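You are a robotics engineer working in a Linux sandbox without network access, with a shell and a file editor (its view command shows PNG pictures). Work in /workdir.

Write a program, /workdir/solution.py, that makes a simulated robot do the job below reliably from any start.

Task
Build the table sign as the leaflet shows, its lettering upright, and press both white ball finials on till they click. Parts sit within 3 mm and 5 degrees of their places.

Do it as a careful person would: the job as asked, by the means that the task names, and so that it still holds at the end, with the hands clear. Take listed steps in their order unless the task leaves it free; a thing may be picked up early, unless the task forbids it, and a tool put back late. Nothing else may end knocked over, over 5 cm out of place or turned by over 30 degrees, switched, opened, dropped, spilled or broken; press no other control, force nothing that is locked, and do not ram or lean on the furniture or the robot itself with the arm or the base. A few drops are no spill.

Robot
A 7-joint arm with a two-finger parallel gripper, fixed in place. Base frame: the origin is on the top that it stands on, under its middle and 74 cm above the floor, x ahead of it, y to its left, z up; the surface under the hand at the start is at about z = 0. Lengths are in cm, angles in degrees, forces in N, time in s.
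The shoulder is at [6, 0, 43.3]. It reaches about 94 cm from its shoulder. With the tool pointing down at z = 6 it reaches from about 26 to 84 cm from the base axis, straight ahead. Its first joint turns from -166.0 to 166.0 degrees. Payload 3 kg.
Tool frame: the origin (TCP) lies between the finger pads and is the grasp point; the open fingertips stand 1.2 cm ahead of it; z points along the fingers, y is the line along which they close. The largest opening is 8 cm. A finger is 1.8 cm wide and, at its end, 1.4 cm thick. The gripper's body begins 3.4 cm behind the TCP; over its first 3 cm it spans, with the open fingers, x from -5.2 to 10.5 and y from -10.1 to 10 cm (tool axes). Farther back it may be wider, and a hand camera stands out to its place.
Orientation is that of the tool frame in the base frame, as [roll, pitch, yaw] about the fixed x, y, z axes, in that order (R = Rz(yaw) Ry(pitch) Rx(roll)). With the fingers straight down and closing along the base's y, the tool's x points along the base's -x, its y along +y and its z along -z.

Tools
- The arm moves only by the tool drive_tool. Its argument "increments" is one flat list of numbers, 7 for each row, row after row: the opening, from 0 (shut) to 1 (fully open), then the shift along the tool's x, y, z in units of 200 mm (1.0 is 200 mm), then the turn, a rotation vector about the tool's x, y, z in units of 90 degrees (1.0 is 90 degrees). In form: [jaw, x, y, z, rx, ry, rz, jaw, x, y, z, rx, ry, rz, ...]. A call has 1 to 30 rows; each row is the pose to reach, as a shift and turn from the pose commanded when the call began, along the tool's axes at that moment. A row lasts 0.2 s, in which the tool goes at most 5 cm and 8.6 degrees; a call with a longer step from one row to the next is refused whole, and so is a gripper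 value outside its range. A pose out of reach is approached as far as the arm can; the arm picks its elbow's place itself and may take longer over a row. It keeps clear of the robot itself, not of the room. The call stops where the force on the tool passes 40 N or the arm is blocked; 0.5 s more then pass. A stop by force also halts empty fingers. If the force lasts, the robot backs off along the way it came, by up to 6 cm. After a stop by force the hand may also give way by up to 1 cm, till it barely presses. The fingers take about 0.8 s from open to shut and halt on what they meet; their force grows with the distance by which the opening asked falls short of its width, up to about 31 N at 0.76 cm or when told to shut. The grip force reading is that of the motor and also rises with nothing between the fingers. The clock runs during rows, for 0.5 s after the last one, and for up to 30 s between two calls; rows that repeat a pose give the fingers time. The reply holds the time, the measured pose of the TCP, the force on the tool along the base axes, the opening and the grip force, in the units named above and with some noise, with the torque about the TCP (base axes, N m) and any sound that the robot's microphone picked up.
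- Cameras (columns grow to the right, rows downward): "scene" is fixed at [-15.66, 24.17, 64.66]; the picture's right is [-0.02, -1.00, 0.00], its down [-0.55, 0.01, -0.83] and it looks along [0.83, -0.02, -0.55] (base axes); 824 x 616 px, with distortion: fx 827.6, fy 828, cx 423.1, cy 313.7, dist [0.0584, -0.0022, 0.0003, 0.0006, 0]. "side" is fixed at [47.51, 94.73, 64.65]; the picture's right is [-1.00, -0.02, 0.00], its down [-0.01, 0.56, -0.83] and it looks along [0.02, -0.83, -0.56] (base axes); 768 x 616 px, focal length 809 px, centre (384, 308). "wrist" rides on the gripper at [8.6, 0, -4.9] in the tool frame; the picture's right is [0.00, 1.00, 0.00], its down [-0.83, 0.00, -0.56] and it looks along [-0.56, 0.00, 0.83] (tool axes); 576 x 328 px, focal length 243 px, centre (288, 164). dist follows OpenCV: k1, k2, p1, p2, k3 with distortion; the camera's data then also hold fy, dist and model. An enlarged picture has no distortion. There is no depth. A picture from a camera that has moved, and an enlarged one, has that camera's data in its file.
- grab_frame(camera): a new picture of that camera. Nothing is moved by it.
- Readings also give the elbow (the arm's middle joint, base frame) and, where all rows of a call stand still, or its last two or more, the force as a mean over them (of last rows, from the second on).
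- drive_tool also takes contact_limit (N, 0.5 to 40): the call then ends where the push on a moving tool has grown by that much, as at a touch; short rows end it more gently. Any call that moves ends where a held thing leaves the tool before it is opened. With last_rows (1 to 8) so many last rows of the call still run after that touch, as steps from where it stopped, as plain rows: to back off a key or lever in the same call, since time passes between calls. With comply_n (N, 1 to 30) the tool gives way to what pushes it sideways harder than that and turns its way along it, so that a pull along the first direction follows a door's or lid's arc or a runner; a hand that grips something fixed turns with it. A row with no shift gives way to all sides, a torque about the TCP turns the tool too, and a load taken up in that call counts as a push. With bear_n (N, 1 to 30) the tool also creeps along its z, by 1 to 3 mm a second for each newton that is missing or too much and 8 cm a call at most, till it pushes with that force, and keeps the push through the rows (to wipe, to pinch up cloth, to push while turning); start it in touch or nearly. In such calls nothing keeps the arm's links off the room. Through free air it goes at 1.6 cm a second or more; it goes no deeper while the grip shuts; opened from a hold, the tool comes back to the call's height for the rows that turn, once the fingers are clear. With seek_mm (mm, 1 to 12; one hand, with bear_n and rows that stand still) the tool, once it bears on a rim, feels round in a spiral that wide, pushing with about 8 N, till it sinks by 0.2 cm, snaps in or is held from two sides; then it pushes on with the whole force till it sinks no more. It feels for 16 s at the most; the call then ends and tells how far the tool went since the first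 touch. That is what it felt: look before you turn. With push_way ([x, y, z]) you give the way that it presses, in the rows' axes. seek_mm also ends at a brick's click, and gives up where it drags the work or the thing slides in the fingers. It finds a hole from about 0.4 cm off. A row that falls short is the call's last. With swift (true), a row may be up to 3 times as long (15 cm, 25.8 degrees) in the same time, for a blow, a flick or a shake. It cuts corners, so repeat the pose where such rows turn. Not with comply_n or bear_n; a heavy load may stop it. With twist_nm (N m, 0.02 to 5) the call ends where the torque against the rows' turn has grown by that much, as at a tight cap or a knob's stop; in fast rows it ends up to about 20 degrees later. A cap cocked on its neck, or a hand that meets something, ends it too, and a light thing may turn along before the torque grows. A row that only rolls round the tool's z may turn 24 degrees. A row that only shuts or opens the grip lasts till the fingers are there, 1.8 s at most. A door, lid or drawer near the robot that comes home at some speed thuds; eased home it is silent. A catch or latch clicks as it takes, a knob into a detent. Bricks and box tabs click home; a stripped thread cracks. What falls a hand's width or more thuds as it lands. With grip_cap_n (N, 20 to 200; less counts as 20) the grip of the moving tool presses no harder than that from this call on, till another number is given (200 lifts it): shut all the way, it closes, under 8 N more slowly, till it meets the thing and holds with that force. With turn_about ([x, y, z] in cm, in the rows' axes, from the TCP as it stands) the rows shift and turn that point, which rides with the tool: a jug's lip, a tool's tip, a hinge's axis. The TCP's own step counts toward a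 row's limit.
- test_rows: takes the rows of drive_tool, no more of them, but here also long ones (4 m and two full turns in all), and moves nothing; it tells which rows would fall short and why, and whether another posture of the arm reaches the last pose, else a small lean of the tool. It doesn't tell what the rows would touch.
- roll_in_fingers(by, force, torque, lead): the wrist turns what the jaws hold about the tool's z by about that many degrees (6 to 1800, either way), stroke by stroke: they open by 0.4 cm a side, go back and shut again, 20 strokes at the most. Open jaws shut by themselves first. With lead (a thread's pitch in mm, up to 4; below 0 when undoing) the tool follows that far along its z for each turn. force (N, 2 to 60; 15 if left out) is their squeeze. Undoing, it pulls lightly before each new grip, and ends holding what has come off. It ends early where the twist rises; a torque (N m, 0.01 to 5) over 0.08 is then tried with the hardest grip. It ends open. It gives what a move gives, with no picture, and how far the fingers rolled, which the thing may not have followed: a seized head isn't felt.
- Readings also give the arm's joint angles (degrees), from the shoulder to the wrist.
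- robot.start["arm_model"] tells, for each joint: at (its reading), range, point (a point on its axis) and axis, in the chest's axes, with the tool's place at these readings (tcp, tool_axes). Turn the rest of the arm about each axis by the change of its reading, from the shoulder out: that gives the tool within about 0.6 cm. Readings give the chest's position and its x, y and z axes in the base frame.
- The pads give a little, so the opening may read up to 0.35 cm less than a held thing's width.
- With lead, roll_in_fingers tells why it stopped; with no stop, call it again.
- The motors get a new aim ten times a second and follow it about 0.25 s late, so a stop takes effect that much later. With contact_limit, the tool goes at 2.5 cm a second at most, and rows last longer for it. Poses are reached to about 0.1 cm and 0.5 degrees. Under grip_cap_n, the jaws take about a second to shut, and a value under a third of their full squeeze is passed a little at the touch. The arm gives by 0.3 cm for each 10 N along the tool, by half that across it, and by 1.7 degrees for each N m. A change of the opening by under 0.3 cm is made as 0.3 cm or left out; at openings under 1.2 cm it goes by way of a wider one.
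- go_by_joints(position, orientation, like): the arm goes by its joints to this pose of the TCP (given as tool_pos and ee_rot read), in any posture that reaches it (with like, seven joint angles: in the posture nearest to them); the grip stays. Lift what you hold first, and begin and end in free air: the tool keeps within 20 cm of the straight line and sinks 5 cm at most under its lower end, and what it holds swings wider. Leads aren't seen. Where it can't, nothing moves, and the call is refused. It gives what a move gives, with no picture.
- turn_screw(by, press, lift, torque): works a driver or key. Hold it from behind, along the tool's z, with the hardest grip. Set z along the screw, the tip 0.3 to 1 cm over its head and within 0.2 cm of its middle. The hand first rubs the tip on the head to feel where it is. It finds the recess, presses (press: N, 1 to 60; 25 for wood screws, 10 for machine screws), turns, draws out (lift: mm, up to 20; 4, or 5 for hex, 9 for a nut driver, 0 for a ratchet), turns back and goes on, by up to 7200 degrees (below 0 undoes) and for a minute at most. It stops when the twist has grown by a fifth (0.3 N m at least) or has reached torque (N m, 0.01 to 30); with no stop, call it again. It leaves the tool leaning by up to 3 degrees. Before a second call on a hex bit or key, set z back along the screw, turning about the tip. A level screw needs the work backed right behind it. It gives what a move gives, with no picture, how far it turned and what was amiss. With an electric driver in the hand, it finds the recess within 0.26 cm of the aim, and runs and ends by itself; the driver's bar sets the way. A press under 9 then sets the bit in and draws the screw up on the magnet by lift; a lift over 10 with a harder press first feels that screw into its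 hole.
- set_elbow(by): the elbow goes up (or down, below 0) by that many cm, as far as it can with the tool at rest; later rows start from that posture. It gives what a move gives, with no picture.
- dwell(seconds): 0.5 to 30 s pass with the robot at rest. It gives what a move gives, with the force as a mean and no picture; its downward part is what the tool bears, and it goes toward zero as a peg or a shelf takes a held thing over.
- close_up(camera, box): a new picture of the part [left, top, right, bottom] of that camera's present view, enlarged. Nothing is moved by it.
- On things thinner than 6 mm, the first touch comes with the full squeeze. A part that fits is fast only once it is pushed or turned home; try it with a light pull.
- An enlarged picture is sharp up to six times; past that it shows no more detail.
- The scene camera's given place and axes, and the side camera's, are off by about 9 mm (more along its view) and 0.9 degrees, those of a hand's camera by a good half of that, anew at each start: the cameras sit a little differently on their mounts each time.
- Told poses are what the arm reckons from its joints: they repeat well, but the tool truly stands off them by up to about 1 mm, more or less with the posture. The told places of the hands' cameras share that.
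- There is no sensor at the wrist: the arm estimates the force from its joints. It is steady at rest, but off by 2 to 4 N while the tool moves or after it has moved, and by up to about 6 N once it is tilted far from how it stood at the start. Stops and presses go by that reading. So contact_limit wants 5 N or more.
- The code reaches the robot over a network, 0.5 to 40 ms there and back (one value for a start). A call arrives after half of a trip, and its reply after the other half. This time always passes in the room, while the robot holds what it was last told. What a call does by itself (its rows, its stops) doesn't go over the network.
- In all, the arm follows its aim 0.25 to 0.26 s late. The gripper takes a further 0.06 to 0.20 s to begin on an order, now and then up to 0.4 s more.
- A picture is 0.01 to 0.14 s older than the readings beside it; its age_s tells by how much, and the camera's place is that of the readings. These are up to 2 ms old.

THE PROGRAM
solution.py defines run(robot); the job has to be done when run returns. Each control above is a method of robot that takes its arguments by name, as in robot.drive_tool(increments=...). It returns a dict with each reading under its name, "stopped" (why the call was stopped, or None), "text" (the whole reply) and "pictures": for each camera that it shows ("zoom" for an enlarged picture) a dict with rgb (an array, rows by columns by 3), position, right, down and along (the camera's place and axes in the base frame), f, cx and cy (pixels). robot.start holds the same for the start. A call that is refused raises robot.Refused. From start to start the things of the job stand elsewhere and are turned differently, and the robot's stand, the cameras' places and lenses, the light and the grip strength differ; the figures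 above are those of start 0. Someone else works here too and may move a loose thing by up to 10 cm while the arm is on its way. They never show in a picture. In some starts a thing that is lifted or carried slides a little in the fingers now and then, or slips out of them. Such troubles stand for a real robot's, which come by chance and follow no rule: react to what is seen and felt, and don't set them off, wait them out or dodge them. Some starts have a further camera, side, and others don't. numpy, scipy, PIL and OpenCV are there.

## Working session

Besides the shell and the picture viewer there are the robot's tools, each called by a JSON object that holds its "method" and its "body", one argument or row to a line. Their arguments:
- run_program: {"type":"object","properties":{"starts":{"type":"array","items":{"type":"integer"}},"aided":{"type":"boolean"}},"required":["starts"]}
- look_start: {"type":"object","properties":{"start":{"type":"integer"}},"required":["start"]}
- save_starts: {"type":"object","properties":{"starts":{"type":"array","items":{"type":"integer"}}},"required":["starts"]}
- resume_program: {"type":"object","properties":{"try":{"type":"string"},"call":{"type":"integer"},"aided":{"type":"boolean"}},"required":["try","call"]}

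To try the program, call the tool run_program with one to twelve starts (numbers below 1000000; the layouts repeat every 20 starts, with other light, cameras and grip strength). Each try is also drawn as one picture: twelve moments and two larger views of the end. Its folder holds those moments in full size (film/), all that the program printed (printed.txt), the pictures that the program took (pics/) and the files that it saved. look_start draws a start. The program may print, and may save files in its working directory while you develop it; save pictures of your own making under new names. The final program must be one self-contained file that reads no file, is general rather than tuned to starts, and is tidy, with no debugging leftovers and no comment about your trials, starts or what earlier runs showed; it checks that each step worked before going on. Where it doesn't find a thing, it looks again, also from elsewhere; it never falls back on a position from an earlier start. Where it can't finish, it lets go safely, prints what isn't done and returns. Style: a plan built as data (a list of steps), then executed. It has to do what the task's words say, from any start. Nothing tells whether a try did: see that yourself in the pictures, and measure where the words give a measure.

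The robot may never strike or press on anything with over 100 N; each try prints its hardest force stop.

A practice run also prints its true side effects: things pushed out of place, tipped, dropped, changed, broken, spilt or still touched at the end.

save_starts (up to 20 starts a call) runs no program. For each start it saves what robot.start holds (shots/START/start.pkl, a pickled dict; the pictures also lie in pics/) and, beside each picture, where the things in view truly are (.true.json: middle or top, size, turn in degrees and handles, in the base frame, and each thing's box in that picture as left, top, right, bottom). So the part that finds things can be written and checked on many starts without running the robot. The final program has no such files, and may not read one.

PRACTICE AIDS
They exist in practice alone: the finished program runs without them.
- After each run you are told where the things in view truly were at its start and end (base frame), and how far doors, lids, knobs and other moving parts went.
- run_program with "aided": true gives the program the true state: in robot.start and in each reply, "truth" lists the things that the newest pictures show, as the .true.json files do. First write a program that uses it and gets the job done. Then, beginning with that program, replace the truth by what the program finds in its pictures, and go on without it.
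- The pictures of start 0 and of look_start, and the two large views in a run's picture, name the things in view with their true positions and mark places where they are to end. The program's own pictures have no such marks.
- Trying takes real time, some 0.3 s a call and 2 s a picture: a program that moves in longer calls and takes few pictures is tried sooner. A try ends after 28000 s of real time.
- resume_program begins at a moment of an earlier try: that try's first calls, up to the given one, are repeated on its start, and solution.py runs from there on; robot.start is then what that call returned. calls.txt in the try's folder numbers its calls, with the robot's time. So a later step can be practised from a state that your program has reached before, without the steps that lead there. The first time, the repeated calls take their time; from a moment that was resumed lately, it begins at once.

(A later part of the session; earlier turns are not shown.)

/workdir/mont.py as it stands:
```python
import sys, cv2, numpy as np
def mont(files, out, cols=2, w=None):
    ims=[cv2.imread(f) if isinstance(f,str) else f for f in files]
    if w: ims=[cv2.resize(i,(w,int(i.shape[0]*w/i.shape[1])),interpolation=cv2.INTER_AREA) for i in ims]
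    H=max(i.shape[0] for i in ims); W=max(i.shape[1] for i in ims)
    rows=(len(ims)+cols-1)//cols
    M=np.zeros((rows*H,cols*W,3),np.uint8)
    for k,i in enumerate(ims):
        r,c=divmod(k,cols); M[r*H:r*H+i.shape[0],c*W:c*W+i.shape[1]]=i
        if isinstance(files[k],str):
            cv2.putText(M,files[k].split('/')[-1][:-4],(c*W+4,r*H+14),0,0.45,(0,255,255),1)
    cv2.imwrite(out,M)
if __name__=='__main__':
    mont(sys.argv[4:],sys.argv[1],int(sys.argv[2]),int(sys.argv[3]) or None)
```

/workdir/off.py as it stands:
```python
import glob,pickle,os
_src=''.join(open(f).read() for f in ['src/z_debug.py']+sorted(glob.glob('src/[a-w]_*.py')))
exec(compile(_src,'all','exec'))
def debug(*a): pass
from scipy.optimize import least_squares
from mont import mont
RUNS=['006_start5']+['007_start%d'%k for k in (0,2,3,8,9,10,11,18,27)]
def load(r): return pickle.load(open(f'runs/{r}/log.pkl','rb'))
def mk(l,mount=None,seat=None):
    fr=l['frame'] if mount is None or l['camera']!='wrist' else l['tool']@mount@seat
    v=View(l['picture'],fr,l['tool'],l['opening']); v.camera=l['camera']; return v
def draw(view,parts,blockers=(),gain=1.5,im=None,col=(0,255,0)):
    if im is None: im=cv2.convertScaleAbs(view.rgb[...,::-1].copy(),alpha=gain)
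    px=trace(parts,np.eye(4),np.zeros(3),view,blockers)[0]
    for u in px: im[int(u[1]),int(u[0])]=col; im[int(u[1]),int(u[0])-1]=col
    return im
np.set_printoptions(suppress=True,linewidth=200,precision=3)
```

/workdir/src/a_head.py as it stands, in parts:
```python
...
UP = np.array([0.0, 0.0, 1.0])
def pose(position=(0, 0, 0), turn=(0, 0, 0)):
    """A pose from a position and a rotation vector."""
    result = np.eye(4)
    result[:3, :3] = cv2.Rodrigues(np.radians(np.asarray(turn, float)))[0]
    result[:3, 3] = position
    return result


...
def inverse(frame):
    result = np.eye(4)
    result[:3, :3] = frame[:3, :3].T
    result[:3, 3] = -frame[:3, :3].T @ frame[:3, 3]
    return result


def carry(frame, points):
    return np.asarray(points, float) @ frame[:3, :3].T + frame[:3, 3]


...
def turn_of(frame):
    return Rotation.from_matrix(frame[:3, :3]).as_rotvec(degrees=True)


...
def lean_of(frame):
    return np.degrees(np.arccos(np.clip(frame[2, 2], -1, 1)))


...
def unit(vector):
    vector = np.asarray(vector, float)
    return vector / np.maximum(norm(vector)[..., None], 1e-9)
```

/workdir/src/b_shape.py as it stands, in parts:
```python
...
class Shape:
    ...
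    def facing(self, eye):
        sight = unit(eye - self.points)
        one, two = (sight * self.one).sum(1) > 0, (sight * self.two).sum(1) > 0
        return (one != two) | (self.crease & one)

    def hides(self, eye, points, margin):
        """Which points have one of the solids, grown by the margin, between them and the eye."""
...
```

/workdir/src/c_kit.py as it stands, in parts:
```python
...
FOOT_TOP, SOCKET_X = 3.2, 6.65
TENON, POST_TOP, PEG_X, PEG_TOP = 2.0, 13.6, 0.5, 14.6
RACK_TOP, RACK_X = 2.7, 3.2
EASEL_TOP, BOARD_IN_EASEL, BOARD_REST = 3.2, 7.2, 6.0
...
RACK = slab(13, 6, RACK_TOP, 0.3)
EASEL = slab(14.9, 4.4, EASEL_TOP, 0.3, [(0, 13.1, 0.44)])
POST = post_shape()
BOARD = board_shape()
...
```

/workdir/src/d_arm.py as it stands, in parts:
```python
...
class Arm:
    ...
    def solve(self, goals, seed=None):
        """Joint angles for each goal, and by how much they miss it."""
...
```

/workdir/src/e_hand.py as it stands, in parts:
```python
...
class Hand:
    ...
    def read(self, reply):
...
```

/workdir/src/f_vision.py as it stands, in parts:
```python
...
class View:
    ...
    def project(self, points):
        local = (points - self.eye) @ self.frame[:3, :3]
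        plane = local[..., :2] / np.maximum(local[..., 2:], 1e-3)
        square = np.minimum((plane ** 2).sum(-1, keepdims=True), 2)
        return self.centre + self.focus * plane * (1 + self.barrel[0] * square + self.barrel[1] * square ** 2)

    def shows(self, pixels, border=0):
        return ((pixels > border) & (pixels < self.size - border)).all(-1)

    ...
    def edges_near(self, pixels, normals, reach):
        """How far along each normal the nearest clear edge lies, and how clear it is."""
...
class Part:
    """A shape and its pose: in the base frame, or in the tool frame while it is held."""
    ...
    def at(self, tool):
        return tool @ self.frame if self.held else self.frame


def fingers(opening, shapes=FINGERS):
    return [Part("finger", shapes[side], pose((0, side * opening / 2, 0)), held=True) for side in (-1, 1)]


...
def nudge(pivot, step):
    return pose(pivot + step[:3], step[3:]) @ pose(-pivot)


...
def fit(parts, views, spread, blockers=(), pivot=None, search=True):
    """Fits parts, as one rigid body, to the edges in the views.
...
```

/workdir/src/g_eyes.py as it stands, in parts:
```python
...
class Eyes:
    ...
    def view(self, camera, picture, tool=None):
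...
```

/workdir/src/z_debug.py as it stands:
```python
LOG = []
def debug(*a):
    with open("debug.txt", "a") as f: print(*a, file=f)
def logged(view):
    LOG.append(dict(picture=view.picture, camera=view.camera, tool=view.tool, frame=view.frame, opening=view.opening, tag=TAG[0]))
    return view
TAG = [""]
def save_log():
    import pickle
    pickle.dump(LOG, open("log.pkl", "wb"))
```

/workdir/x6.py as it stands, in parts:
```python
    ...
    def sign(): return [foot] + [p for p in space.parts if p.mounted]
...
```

{"method": "run_program", "body": {
  "starts": [2,8],
  "aided": true
}}

```text
start 2: the program ran to its end; ended at 36 s after 45 calls; force stops 0; side effects: none; picture: runs/009_start2/film.png
truly, at the start (base frame, cm): terrazzo sign foot middle [42.1, -17.1, 1.6], turned -22.0 degrees; grooved post middle [57.5, -20.3, 8.0], turned -90.0 degrees; grooved post middle [57.5, -26.7, 8.0], turned -90.0 degrees; treats chalkboard middle [22.0, -32.5, 7.2], turned -180.0 degrees; white ball finial middle [10.9, -29.5, 1.1], turned 143.0 degrees; white ball finial middle [26.5, -10.5, 1.1], turned 149.0 degrees
truly, at the end (base frame, cm): terrazzo sign foot middle [42.1, -17.1, 1.6], turned -22.0 degrees; grooved post middle [57.5, -20.3, 8.0], turned -90.0 degrees; grooved post middle [57.5, -26.7, 8.0], turned -90.0 degrees; treats chalkboard middle [22.0, -32.5, 7.2], turned -180.0 degrees; white ball finial middle [10.9, -29.5, 1.1], turned 143.0 degrees; white ball finial middle [26.5, -10.5, 1.1], turned 149.0 degrees; leaflet middle [54.9, -50.3, 13.3], turned -170.0 degrees

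start 8: the program ran to its end; ended at 27 s after 33 calls; force stops 0; side effects: none; picture: runs/009_start8/film.png
truly, at the start (base frame, cm): terrazzo sign foot middle [35.6, 17.5, 1.6], turned 82.0 degrees; grooved post middle [51.5, 29.8, 8.0], turned -45.0 degrees; grooved post middle [56.0, 25.3, 8.0], turned -45.0 degrees; treats chalkboard middle [35.0, -3.9, 7.2], turned -135.0 degrees; white ball finial middle [34.1, -11.5, 1.1], turned -89.0 degrees; white ball finial middle [27.2, -1.5, 1.1], turned -21.0 degrees; leaflet middle [65.9, 10.0, 13.3], turned -149.0 degrees
truly, at the end (base frame, cm): terrazzo sign foot middle [35.6, 17.5, 1.6], turned 82.0 degrees; grooved post middle [51.5, 29.8, 8.0], turned -45.0 degrees; grooved post middle [56.0, 25.3, 8.0], turned -45.0 degrees; treats chalkboard middle [35.0, -3.9, 7.2], turned -135.0 degrees; white ball finial middle [34.1, -11.5, 1.1], turned -89.0 degrees; white ball finial middle [27.2, -1.5, 1.1], turned -21.0 degrees; leaflet middle [65.9, 10.0, 13.3], turned -149.0 degrees
```

```bash
cd /workdir && grep peek runs/009_start*/debug.txt; cat > s10.py <<'EOF'
exec(open('off.py').read())
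ims=[]
for r in ('009_start2','009_start8'):
    L=load(r); T=L[0]['parts']
    print([(i,l['tag']) for i,l in enumerate(L)])
L=load('009_start2'); T=L[0]['parts']
for l in L[3:]:
    v=mk(l)
    ps=[Part('b',BOARD,T['chalk'][0]),Part('e',EASEL,T['easel'][0])] if l['tag']=='board' else [Part('p',POST,f) for f in T['post']]+[Part('r',RACK,T['rack'][0])]
    ch,q=fit(ps,[v],(.2,.2,.02,.01,.01,.5)); print(q,ch[:3,3])
    ims.append(draw(v,[Part('x',p.shape,ch@p.frame) for p in ps],gain=1.6))
mont(ims[:4]+ims[-8:],'tmp/m.png',3)
EOF
python3 s10.py
```

```text
runs/009_start2/debug.txt:peek board 1010.7165709099 ([22.02, -43.2, 23.98], [-107.3, 107.3, 33.8])
runs/009_start2/debug.txt:peek board 974.8813687652575 ([26.54, -42.18, 23.98], [-131.6, 83.8, 41.5])
runs/009_start2/debug.txt:peek board 996.6186392519465 ([17.5, -42.2, 23.98], [-79.8, 125.2, 25.2])
runs/009_start2/debug.txt:peek post 7.228588234147537 ([45.83, -20.32, 23.44], [0.0, 135.0, 0.0])
runs/009_start2/debug.txt:peek post 5.456576839170034 ([52.71, -24.35, 26.6], [-53.4, 146.7, 11.8])
runs/009_start2/debug.txt:peek post 8.656820805507397 ([52.68, -16.29, 26.6], [53.4, 146.7, -11.8])
runs/009_start8/debug.txt:peek board 840.3627981222925 ([42.59, -11.5, 23.9], [-147.9, 61.3, 46.6])
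runs/009_start8/debug.txt:peek board 853.5090933190804 ([45.09, -7.58, 23.9], [-163.7, 28.9, 51.6])
runs/009_start8/debug.txt:peek board 736.9811867869813 ([38.67, -13.99, 23.9], [-127.0, 88.9, 40.0])
runs/009_start8/debug.txt:peek post 9.326659563575904 ([43.22, 21.53, 23.36], [-52.4, 126.5, 21.7])
runs/009_start8/debug.txt:peek post 5.515550821552305 ([50.94, 23.5, 26.54], [-108.0, 117.9, 23.9])
runs/009_start8/debug.txt:peek post 6.945868022175018 ([45.2, 29.25, 26.54], [-6.8, 154.9, 1.5])
[(0, 'truth'), (1, ''), (2, ''), (3, 'post'), (4, 'post'), (5, 'post'), (6, 'post'), (7, 'post'), (8, 'post'), (9, 'post'), (10, 'post'), (11, 'post'), (12, 'post'), (13, 'post'), (14, 'post')]
[(0, 'truth'), (1, ''), (2, ''), (3, 'post'), (4, 'post'), (5, 'post'), (6, 'post'), (7, 'post'), (8, 'post'), (9, 'post'), (10, 'post'), (11, 'post'), (12, 'post'), (13, 'post'), (14, 'post')]
0.8305542307301671 [ 0.022 -0.289  0.012]
0.8447246896513351 [ 0.168 -0.051  0.022]
0.9510373580854912 [-0.06  -0.019 -0.018]
0.9323743173613457 [-0.135 -0.407 -0.063]
0.9294648407709651 [-0.216 -0.669  0.016]
0.9944359876843136 [0.138 0.236 0.   ]
0.9033328680481719 [-0.088 -0.173 -0.011]
0.8079581819107897 [-0.28  -0.751 -0.019]
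0.8513999923076586 [-0.076 -0.23   0.006]
0.8899251122392072 [-0.001 -0.112 -0.003]
0.8381956246618222 [-0.151 -0.156 -0.009]
0.915428681880325 [-0.225 -0.357 -0.02 ]
```

View /workdir/tmp/m.png

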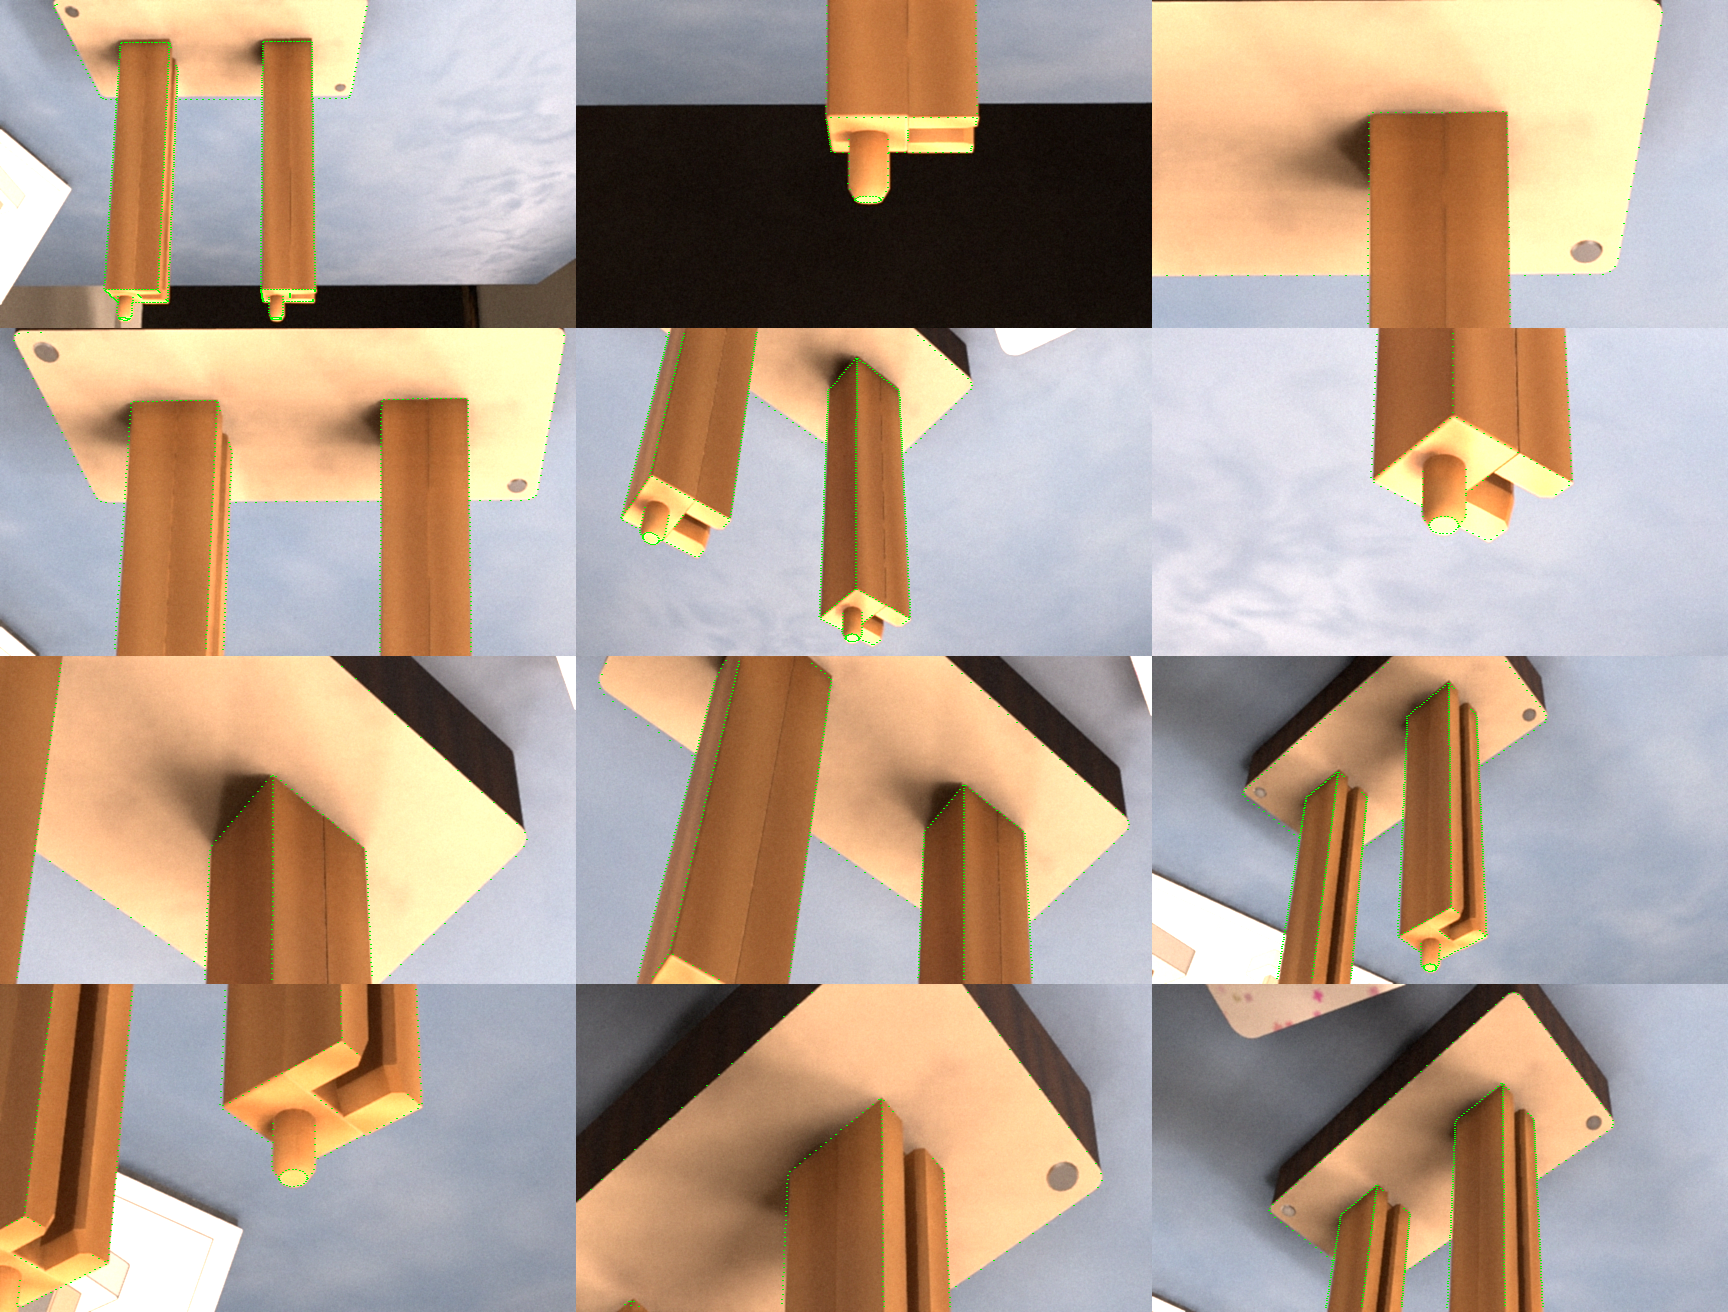

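```bash
cd /workdir && cat > pf.py <<'EOF'
def visible(part,view,blockers):
    fr=part.at(view.tool); keep=part.shape.facing(carry(inverse(fr),view.eye)); P=carry(fr,part.shape.points)
    keep&=view.shows(view.project(P),5)
    for p in blockers+[part]:
        b=inverse(p.at(view.tool)); keep&=~p.shape.hides(carry(b,view.eye),carry(b,P),-.01 if p is part else .06)
    return np.nonzero(keep)[0]
def paramfit(groups,modes,spread,reaches=(8,6,4,3,3),prior=.3):
    """groups: list of (parts, views, blockers); modes: name->fn(part,points)->(n,3) local displacement"""
    names=list(modes); x=np.zeros(len(names)+6*len(groups)); sp=np.r_[np.full(len(names),prior),np.tile(spread,len(groups))]
    for reach in reaches:
        A=[];G=[];W=[]
        for g,(parts,views,bl) in enumerate(groups):
            o=len(names)+6*g
            for v in views:
                for p in parts:
                    idx=visible(p,v,[q for q in parts if q is not p]+bl)
                    if not len(idx): continue
                    loc=p.shape.points[idx]; D=[modes[n](p,loc) for n in names]
                    par=v.tool if p.held else np.eye(4); piv=parts[0].frame[:3,3]
                    def proj(y,t=0):
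                        return v.project(carry(par@nudge(piv,y[o:o+6])@p.frame,loc+t*p.shape.tangents[idx]+sum(a*d for a,d in zip(y,D))))
                    px=proj(x); n=unit(proj(x,.01)-px)[:,::-1]*(1,-1); gap,c=v.edges_near(px,n,reach)
                    J=np.zeros((len(px),len(x)))
                    for j in list(range(len(names)))+list(range(o,o+6)):
                        y=x.copy(); y[j]+=.01; J[:,j]=((proj(y)-px)*n).sum(1)*100
                    A.append(J);G.append(gap);W.append(c)
        A=np.vstack(A);G=np.concatenate(G);W=np.concatenate(W); s=np.zeros(len(x))
        for _ in range(6):
            w=W/(1+((G-A@s)/(reach/4))**2); H=(A.T*w)@A+np.diag(sp**-2); s=np.linalg.solve(H,(A.T*w)@G-x/sp**2)
        x+=s
    sd=np.sqrt(np.diag(np.linalg.inv(H)))
    for j,n in enumerate(names): print('  %s %.3f +- %.3f'%(n,x[j],sd[j]))
    print(x[len(names):].reshape(-1,6), 'res',np.median(np.abs(G-A@s)))
    return x
def sel(shape,cond,vec): return lambda p,P:(cond(P)[:,None]*vec(P) if p.shape is shape else 0*P)
Z=lambda P:UP+0*P
EOF
cat > s11.py <<'EOF'
exec(open('off.py').read()); exec(open('pf.py').read())
groups=[]
for r in ('009_start2','009_start8'):
    L=load(r); T=L[0]['parts']
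    for k in range(3):
        ps=[Part('p',POST,f) for f in T['post']]+[Part('r',RACK,T['rack'][0])]; vs=[mk(l) for l in L[3+4*k:7+4*k]]
        ch,q=fit(ps,vs,(.2,.2,.05,.01,.01,.3)); groups.append(([Part('x',p.shape,ch@p.frame) for p in ps],vs,[]))
        print((ch@ps[0].frame-ps[0].frame)[:3,3])
modes=dict(shoulder=sel(POST,lambda P:abs(P[:,2]-TENON)<.001,Z),top=sel(POST,lambda P:abs(P[:,2]-POST_TOP)<.001,Z),peg=sel(POST,lambda P:P[:,2]>14.39,Z),
 pegx=sel(POST,lambda P:P[:,2]>13.61,lambda P:0*P+(1,0,0)),pegr=sel(POST,lambda P:P[:,2]>13.61,lambda P:unit((P-(.5,0,0))*(1,1,0))),
 wx=sel(POST,lambda P:(P[:,2]<13.61)&(abs(P[:,0])>1),lambda P:np.sign(P)*(1,0,0)),wy=sel(POST,lambda P:(P[:,2]<13.61)&(abs(P[:,1])>.8),lambda P:np.sign(P)*(0,1,0)),
 rz=sel(RACK,lambda P:P[:,2]>0,Z),rx=sel(RACK,lambda P:P[:,2]>0,lambda P:np.sign(P)*(1,0,0)),ry=sel(RACK,lambda P:P[:,2]>0,lambda P:np.sign(P)*(0,1,0)))
paramfit(groups,modes,(.1,.1,.03,.1,.1,.2))
L=load('008_start0'); groups=[]
for ids,fr in (((4,5),pose((-.14,-.01,12.3),(0,179.4,0))),((7,8),pose((-.14,-.01,12.3),(0,179.4,0))),((10,11),pose((-.14,-.01,12.3),(0,179.4,0))),((15,16),pose((-.07,-.02,12.3),(180,0,0))),((18,19),pose((-.07,-.02,12.3),(180,0,0))),((21,22),pose((-.07,-.02,12.3),(180,0,0)))):
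    vs=[mk(L[i]) for i in ids]; p=Part('p',POST,fr,True); ch,q=fit([p],vs,(.1,.03,.03,.2,1,.2),fingers(1.77)); p.frame=ch@fr; print(p.frame[:3,3],q)
    groups.append(([p],vs,fingers(1.77)))
modes=dict(shoulder=sel(POST,lambda P:abs(P[:,2]-TENON)<.001,Z),bottom=sel(POST,lambda P:P[:,2]<.13,Z),tx=sel(POST,lambda P:P[:,2]<1.99,lambda P:np.sign(P)*(1,0,0)),ty=sel(POST,lambda P:P[:,2]<1.99,lambda P:np.sign(P)*(0,1,0)))
paramfit(groups,modes,(.1,.1,.05,.2,.5,.2),(14,10,8,6,4,3,3))
mont([draw(v,g[0],g[2],2) for g in groups[1:4] for v in g[1]],'tmp/m.png',2)
EOF
python3 s11.py
```

```text
[ 0.058 -0.026 -0.115]
[0.001 0.014 0.046]
[-0.103  0.062  0.074]
[ 0.002  0.133 -0.105]
[-0.072  0.054 -0.002]
[-0.081  0.047  0.011]
  shoulder 0.000 +- 0.300
  top 0.039 +- 0.012
  peg 0.056 +- 0.012
  pegx 0.005 +- 0.002
  pegr -0.001 +- 0.001
  wx -0.015 +- 0.000
  wy -0.009 +- 0.001
  rz -0.101 +- 0.014
  rx -0.021 +- 0.002
  ry 0.002 +- 0.001
[[-0.045  0.006  0.123 -0.007  0.215  0.19 ]
 [-0.009 -0.02  -0.033 -0.047  0.079 -0.443]
 [ 0.046 -0.024 -0.076  0.117  0.129 -0.152]
 [-0.006  0.014  0.092  0.107  0.015  0.132]
 [ 0.007  0.049 -0.03   0.164  0.064 -0.299]
 [ 0.085  0.013 -0.077 -0.017 -0.111 -0.132]] res 0.21095445830100534
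[-0.156 -0.012 12.278] 0.9353524471550569
[-0.164 -0.008 12.295] 0.9378158516015656
[-0.167 -0.006 12.295] 0.9357529144803137
[-0.07  -0.031 12.288] 0.8985432377848722
[-0.08  -0.025 12.297] 0.9000502074525388
[-0.077 -0.024 12.298] 0.899394013665708
  shoulder -0.414 +- 0.015
  bottom -0.241 +- 0.166
  tx -0.044 +- 0.080
  ty 0.006 +- 0.006
[[ 0.025 -0.001 -0.192 -0.002  0.135  0.057]
 [ 0.015 -0.002 -0.169  0.015  0.192  0.056]
 [ 0.016 -0.001 -0.17   0.01   0.191  0.008]
 [-0.017 -0.    -0.122  0.006 -0.085 -0.001]
 [-0.016 -0.    -0.122  0.003 -0.019  0.028]
 [-0.016  0.001 -0.119  0.003 -0.014 -0.02 ]] res 0.20217318149731958
```

View /workdir/tmp/m.png

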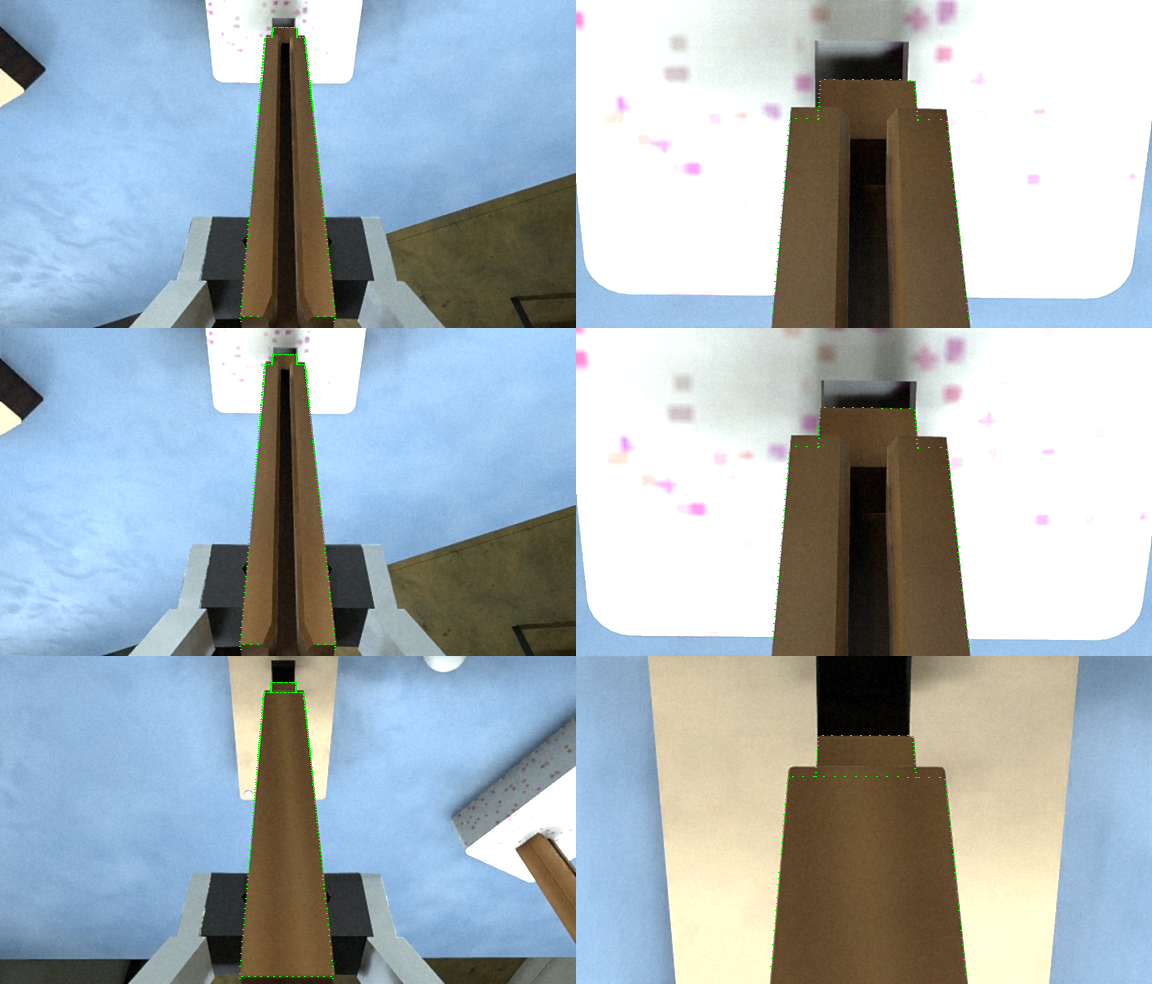

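```bash
cd /workdir && sed -i 's/PEG_TOP = 2.0, 13.6/PEG_TOP = 1.8, 13.6/; s/RACK_TOP, RACK_X = 2.7/RACK_TOP, RACK_X = 2.5/' src/c_kit.py && sed -i "s/,-.01 if p is part else .06)/,-.01 if p is part or p.shape is RACK else .06)/; " pf.py && sed -i 's/P\[:,2\]<1.99/P[:,2]<1.79/g' s11.py && python3 s11.py
```

```text
[ 0.092 -0.026  0.05 ]
[0.03  0.022 0.041]
[-0.005 -0.017  0.02 ]
[0.059 0.186 0.025]
[-0.04   0.138 -0.035]
[ 0.076  0.062 -0.073]
  shoulder 0.079 +- 0.013
  top 0.017 +- 0.012
  peg 0.033 +- 0.012
  pegx 0.006 +- 0.002
  pegr -0.000 +- 0.001
  wx -0.015 +- 0.000
  wy -0.009 +- 0.001
  rz 0.069 +- 0.013
  rx -0.018 +- 0.002
  ry 0.003 +- 0.001
[[-0.081  0.008 -0.017 -0.004  0.186  0.203]
 [-0.034 -0.027 -0.005 -0.052  0.066 -0.307]
 [-0.041  0.045 -0.01   0.111  0.131  0.101]
 [-0.056 -0.032 -0.014  0.12  -0.005  0.209]
 [-0.022 -0.025  0.026  0.189  0.051 -0.253]
 [-0.062 -0.001  0.022 -0.023 -0.105  0.116]] res 0.21954165208638032
[-0.153 -0.012 12.278] 0.955215855787449
[-0.162 -0.007 12.295] 0.9671170192375709
[-0.165 -0.006 12.294] 0.965324950528316
[-0.051 -0.031 12.292] 0.9646462551086208
[-0.074 -0.025 12.295] 0.946927289066128
[-0.069 -0.024 12.297] 0.9812339811509698
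  shoulder -0.213 +- 0.015
  bottom -0.238 +- 0.166
  tx -0.044 +- 0.080
  ty 0.006 +- 0.006
[[ 0.024 -0.001 -0.192 -0.003  0.157  0.058]
 [ 0.014 -0.002 -0.168  0.015  0.206  0.059]
 [ 0.015 -0.    -0.168  0.009  0.209  0.007]
 [-0.035  0.    -0.125  0.006 -0.162  0.001]
 [-0.022 -0.    -0.118  0.005  0.008  0.027]
 [-0.023  0.    -0.117  0.007 -0.002 -0.018]] res 0.19987976095712
```

```bash
cd /workdir && sed -i 's/RACK_TOP, RACK_X = 2.5/RACK_TOP, RACK_X = 2.55/' src/c_kit.py && cat > s12.py <<'EOF'
exec(open('off.py').read()); exec(open('pf.py').read())
import json
ims=[]
for n in ('053','057'):
    j=json.load(open(f'runs/004_start2/pics/{n}_zoom.json')); j['rgb']=cv2.imread(f'runs/004_start2/pics/{n}_zoom.png')[...,::-1]; print({k:v for k,v in j.items() if k!='rgb'})
print(open('runs/004_start2/calls.txt').read().split('\n')[48:58])
M=pickle.load(open('tmp/M2.pkl','rb')); groups=[]
for k,r in enumerate(RUNS):
    L=load(r); T=L[0]['parts']
    for l in L[1:]:
        if l['tag']=='easel':
            v=mk(l,M[k],L[0]['seat']); ps=[Part('b',BOARD,T['chalk'][0]),Part('e',EASEL,T['easel'][0])]
            ch,q=fit(ps,[v],(.2,.2,.02,.01,.01,.5),fingers(v.opening)); face=abs(unit(carry(inverse(ps[0].frame),v.eye))[1])
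            if face>.4 and q>.6: groups.append(([Part('x',p.shape,ch@p.frame) for p in ps],[v],fingers(v.opening))); print(r,round(q,2),round(face,2))
def fold(P):
    a=np.abs(P[:,[0,2]]); return a.min(1),a.max(1)
def hat(u0,w):
    def f(P):
        u,v=fold(P); h=np.maximum(1-abs(u-u0)/w,0); d=np.zeros_like(P); big=abs(P[:,0])>abs(P[:,2])
        d[big,0]=np.sign(P[big,0]); d[~big,2]=np.sign(P[~big,2]); return d*h[:,None]
    return sel(BOARD,lambda P:P[:,0]<99,f)
modes={'u%.1f'%u:hat(u,.45) for u in np.arange(0,5.5,.45)}
modes.update(bz=sel(BOARD,lambda P:P[:,0]<99,Z),ez=sel(EASEL,lambda P:P[:,0]<99,Z),ex=sel(EASEL,lambda P:abs(P[:,0])>7,lambda P:np.sign(P)*(1,0,0)),ey=sel(EASEL,lambda P:abs(P[:,1])>1,lambda P:np.sign(P)*(0,1,0)))
paramfit(groups[:14],modes,(.1,.1,.02,.1,.1,.2),(4,3,3),.2)
mont([cv2.resize(draw(g[1][0],g[0],g[2],2.2)[:,100:476],None,fx=1.5,fy=1.5) for g in groups[:6]],'tmp/m.png',3)
EOF
python3 s12.py
```

```text
{'position': [73.41, 32.01, 74.94], 'right': [-0.8804, 0.4743, 0.0], 'down': [0.332, 0.6163, -0.7141], 'along': [-0.3387, -0.6287, -0.7], 'f': 2632.6, 'cx': 279.3, 'cy': 304.0, 'age_s': 0.041}
{'position': [73.41, 32.01, 74.94], 'right': [-0.8804, 0.4743, 0.0], 'down': [0.332, 0.6163, -0.7141], 'along': [-0.3387, -0.6287, -0.7], 'f': 2632.6, 'cx': 282.4, 'cy': 307.1, 'age_s': 0.029}
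['49 61.6 s drive_tool', '50 64.1 s drive_tool', '51 65.4 s drive_tool', '52 66.1 s drive_tool', '53 69.5 s drive_tool', '54 71.6 s drive_tool', '55 73.1 s drive_tool', '56 74.2 s drive_tool', '57 76.6 s drive_tool', '58 76.6 s close_up']
006_start5 0.9 0.67
007_start0 0.85 0.66
007_start2 0.89 0.44
007_start3 0.9 0.59
007_start8 0.91 0.43
007_start9 0.83 0.53
007_start10 0.85 0.56
007_start11 0.92 0.63
007_start18 0.9 0.61
007_start27 0.89 0.47
007_start27 0.82 0.65
  u0.0 -0.053 +- 0.009
  u0.5 -0.024 +- 0.013
  u0.9 -0.048 +- 0.009
  u1.4 -0.049 +- 0.008
  u1.8 -0.053 +- 0.008
  u2.2 -0.057 +- 0.007
  u2.7 -0.060 +- 0.007
  u3.1 -0.032 +- 0.008
  u3.6 -0.019 +- 0.008
  u4.0 -0.027 +- 0.009
  u4.5 -0.034 +- 0.009
  u5.0 -0.023 +- 0.012
  u5.4 -0.054 +- 0.016
  bz 0.066 +- 0.031
  ez -0.102 +- 0.035
  ex 0.040 +- 0.007
  ey 0.028 +- 0.004
[[ 0.034 -0.012 -0.009  0.022 -0.029 -0.08 ]
 [ 0.005 -0.008  0.005 -0.055  0.034 -0.287]
 [ 0.007  0.004  0.016  0.021  0.104 -0.212]
 [ 0.012 -0.009 -0.    -0.099 -0.029 -0.257]
 [ 0.001 -0.005  0.003 -0.105  0.177 -0.267]
 [-0.002 -0.007  0.004 -0.069  0.123 -0.322]
 [ 0.01  -0.016 -0.    -0.038  0.002 -0.194]
 [ 0.046 -0.017 -0.027  0.048 -0.019 -0.082]
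 [ 0.    -0.001  0.011 -0.099 -0.03  -0.256]
 [-0.002 -0.024 -0.004  0.058  0.05   0.047]
 [-0.007  0.001  0.001  0.033 -0.006 -0.319]] res 0.2667440559545128
```

View /workdir/tmp/m.png

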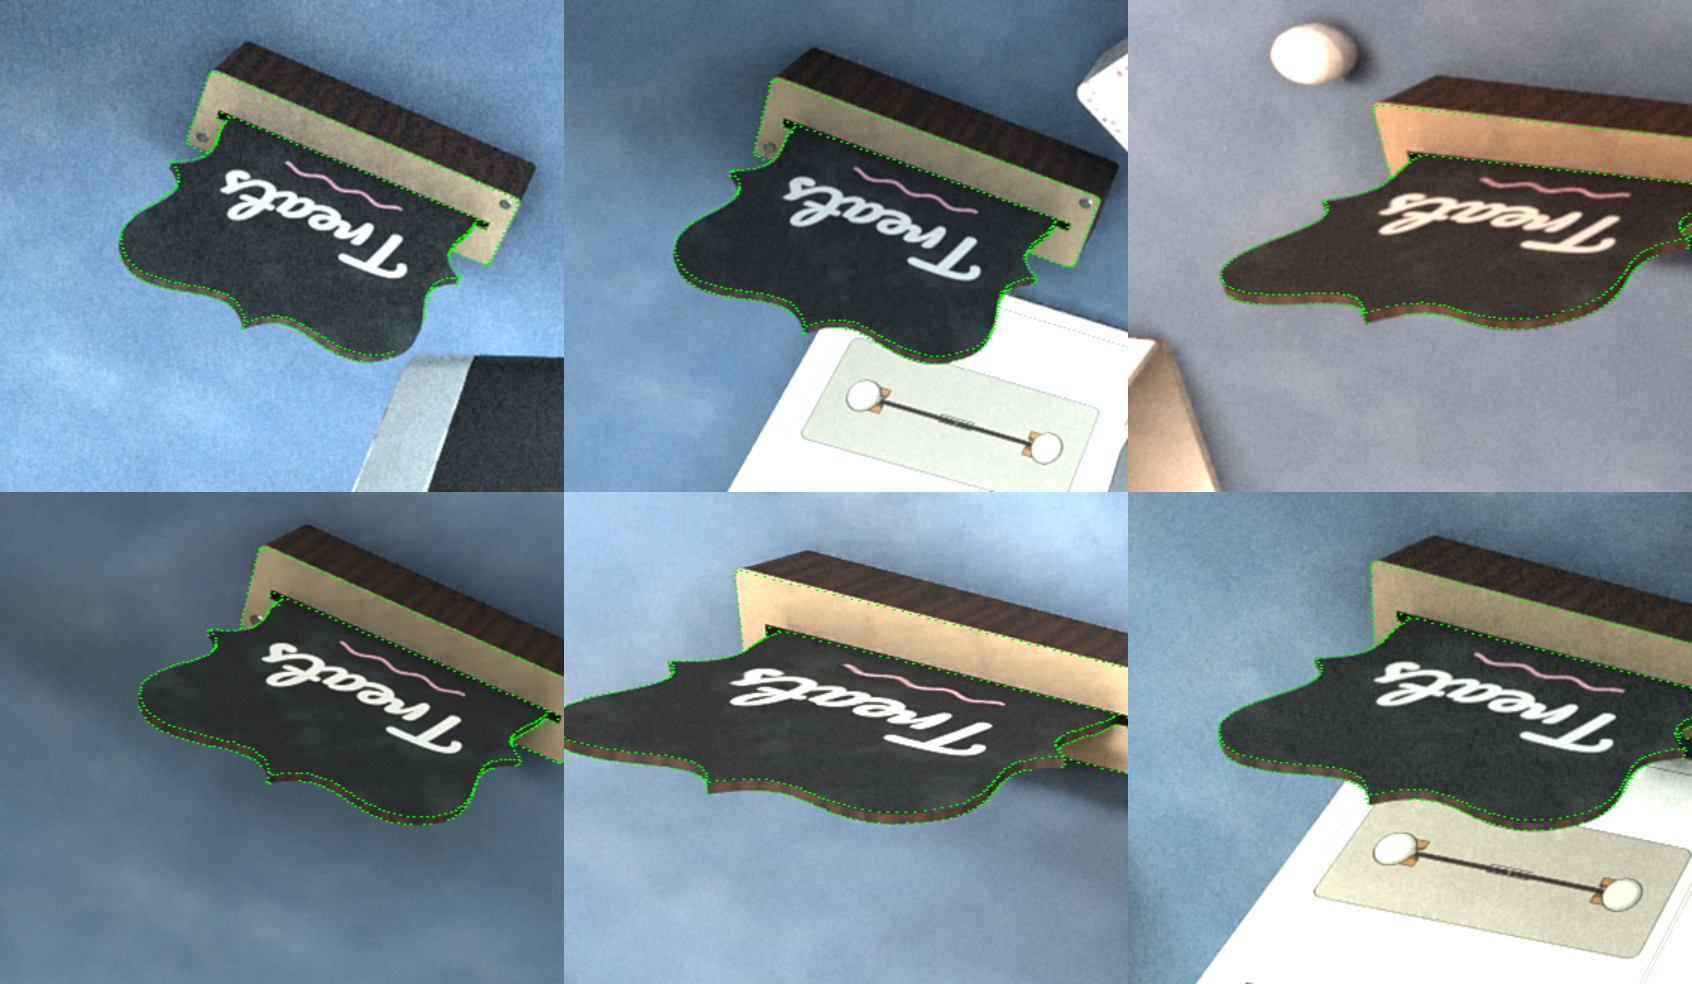

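```bash
cd /workdir && cat > s13.py <<'EOF'
exec(open('off.py').read()); exec(open('pf.py').read())
L=load('008_start0')
fr=pose((-.8,-.01,4.32),(-179,.2,-15.8))
groups=[];ims=[]
for ids in((26,27,28,29),(31,32,33,34)):
    vs=[mk(L[i]) for i in ids]; p=Part('b',BOARD,fr,True); print([ (round(v.focus[0]),v.centre) for v in vs], vs[0].tool[:3,3], turn_of(vs[0].tool))
    ch,q=fit([p],vs,(.05,.05,.02,.3,2,.3),fingers(.31),pivot=(0,0,.4)); p.frame=ch@fr; print(q,p.frame[:3,3],turn_of(ch),(vs[0].tool@p.frame)[:3,3],lean_of(vs[0].tool@p.frame))
    groups.append(([p],vs,fingers(.31))); ims+=[draw(v,[p],fingers(.31),2) for v in vs]
paramfit(groups,dict(th=sel(BOARD,lambda P:abs(P[:,1])>.19,lambda P:np.sign(P)*(0,1,0))),(.05,.05,.02,.3,1,.3),(6,4,3,3))
mont(ims,'tmp/m.png',3)
EOF
python3 s13.py
```

```text
[(1452, array([282., 495.])), (1157, array([271.4, 232.9])), (820, array([276.2,  14.1])), (939, array([ 276.4, -270.1]))] [52.72   6.759 16.504] [  65.005 -157.403    5.328]
0.759435938727259 [-0.783 -0.024  4.323] [0.234 0.159 0.185] [52.718  6.762 12.111] 0.37882785702944316
[(1452, array([282. , 500.9])), (1228, array([270.3, 242.2])), (907, array([273.1,  18.6])), (1031, array([ 275.3, -261.6]))] [52.181 25.871 25.779] [-106.4   -137.139   -8.335]
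0.5604231443853557 [-0.776 -0.028  4.321] [-0.272 -0.134  0.19 ] [52.229 25.734 21.391] 1.989394751136452
  th -0.004 +- 0.001
[[ 0.008 -0.013  0.005  0.015  0.146  0.079]
 [-0.004 -0.005 -0.005  0.004  0.163  0.102]] res 0.40418083654251447
```

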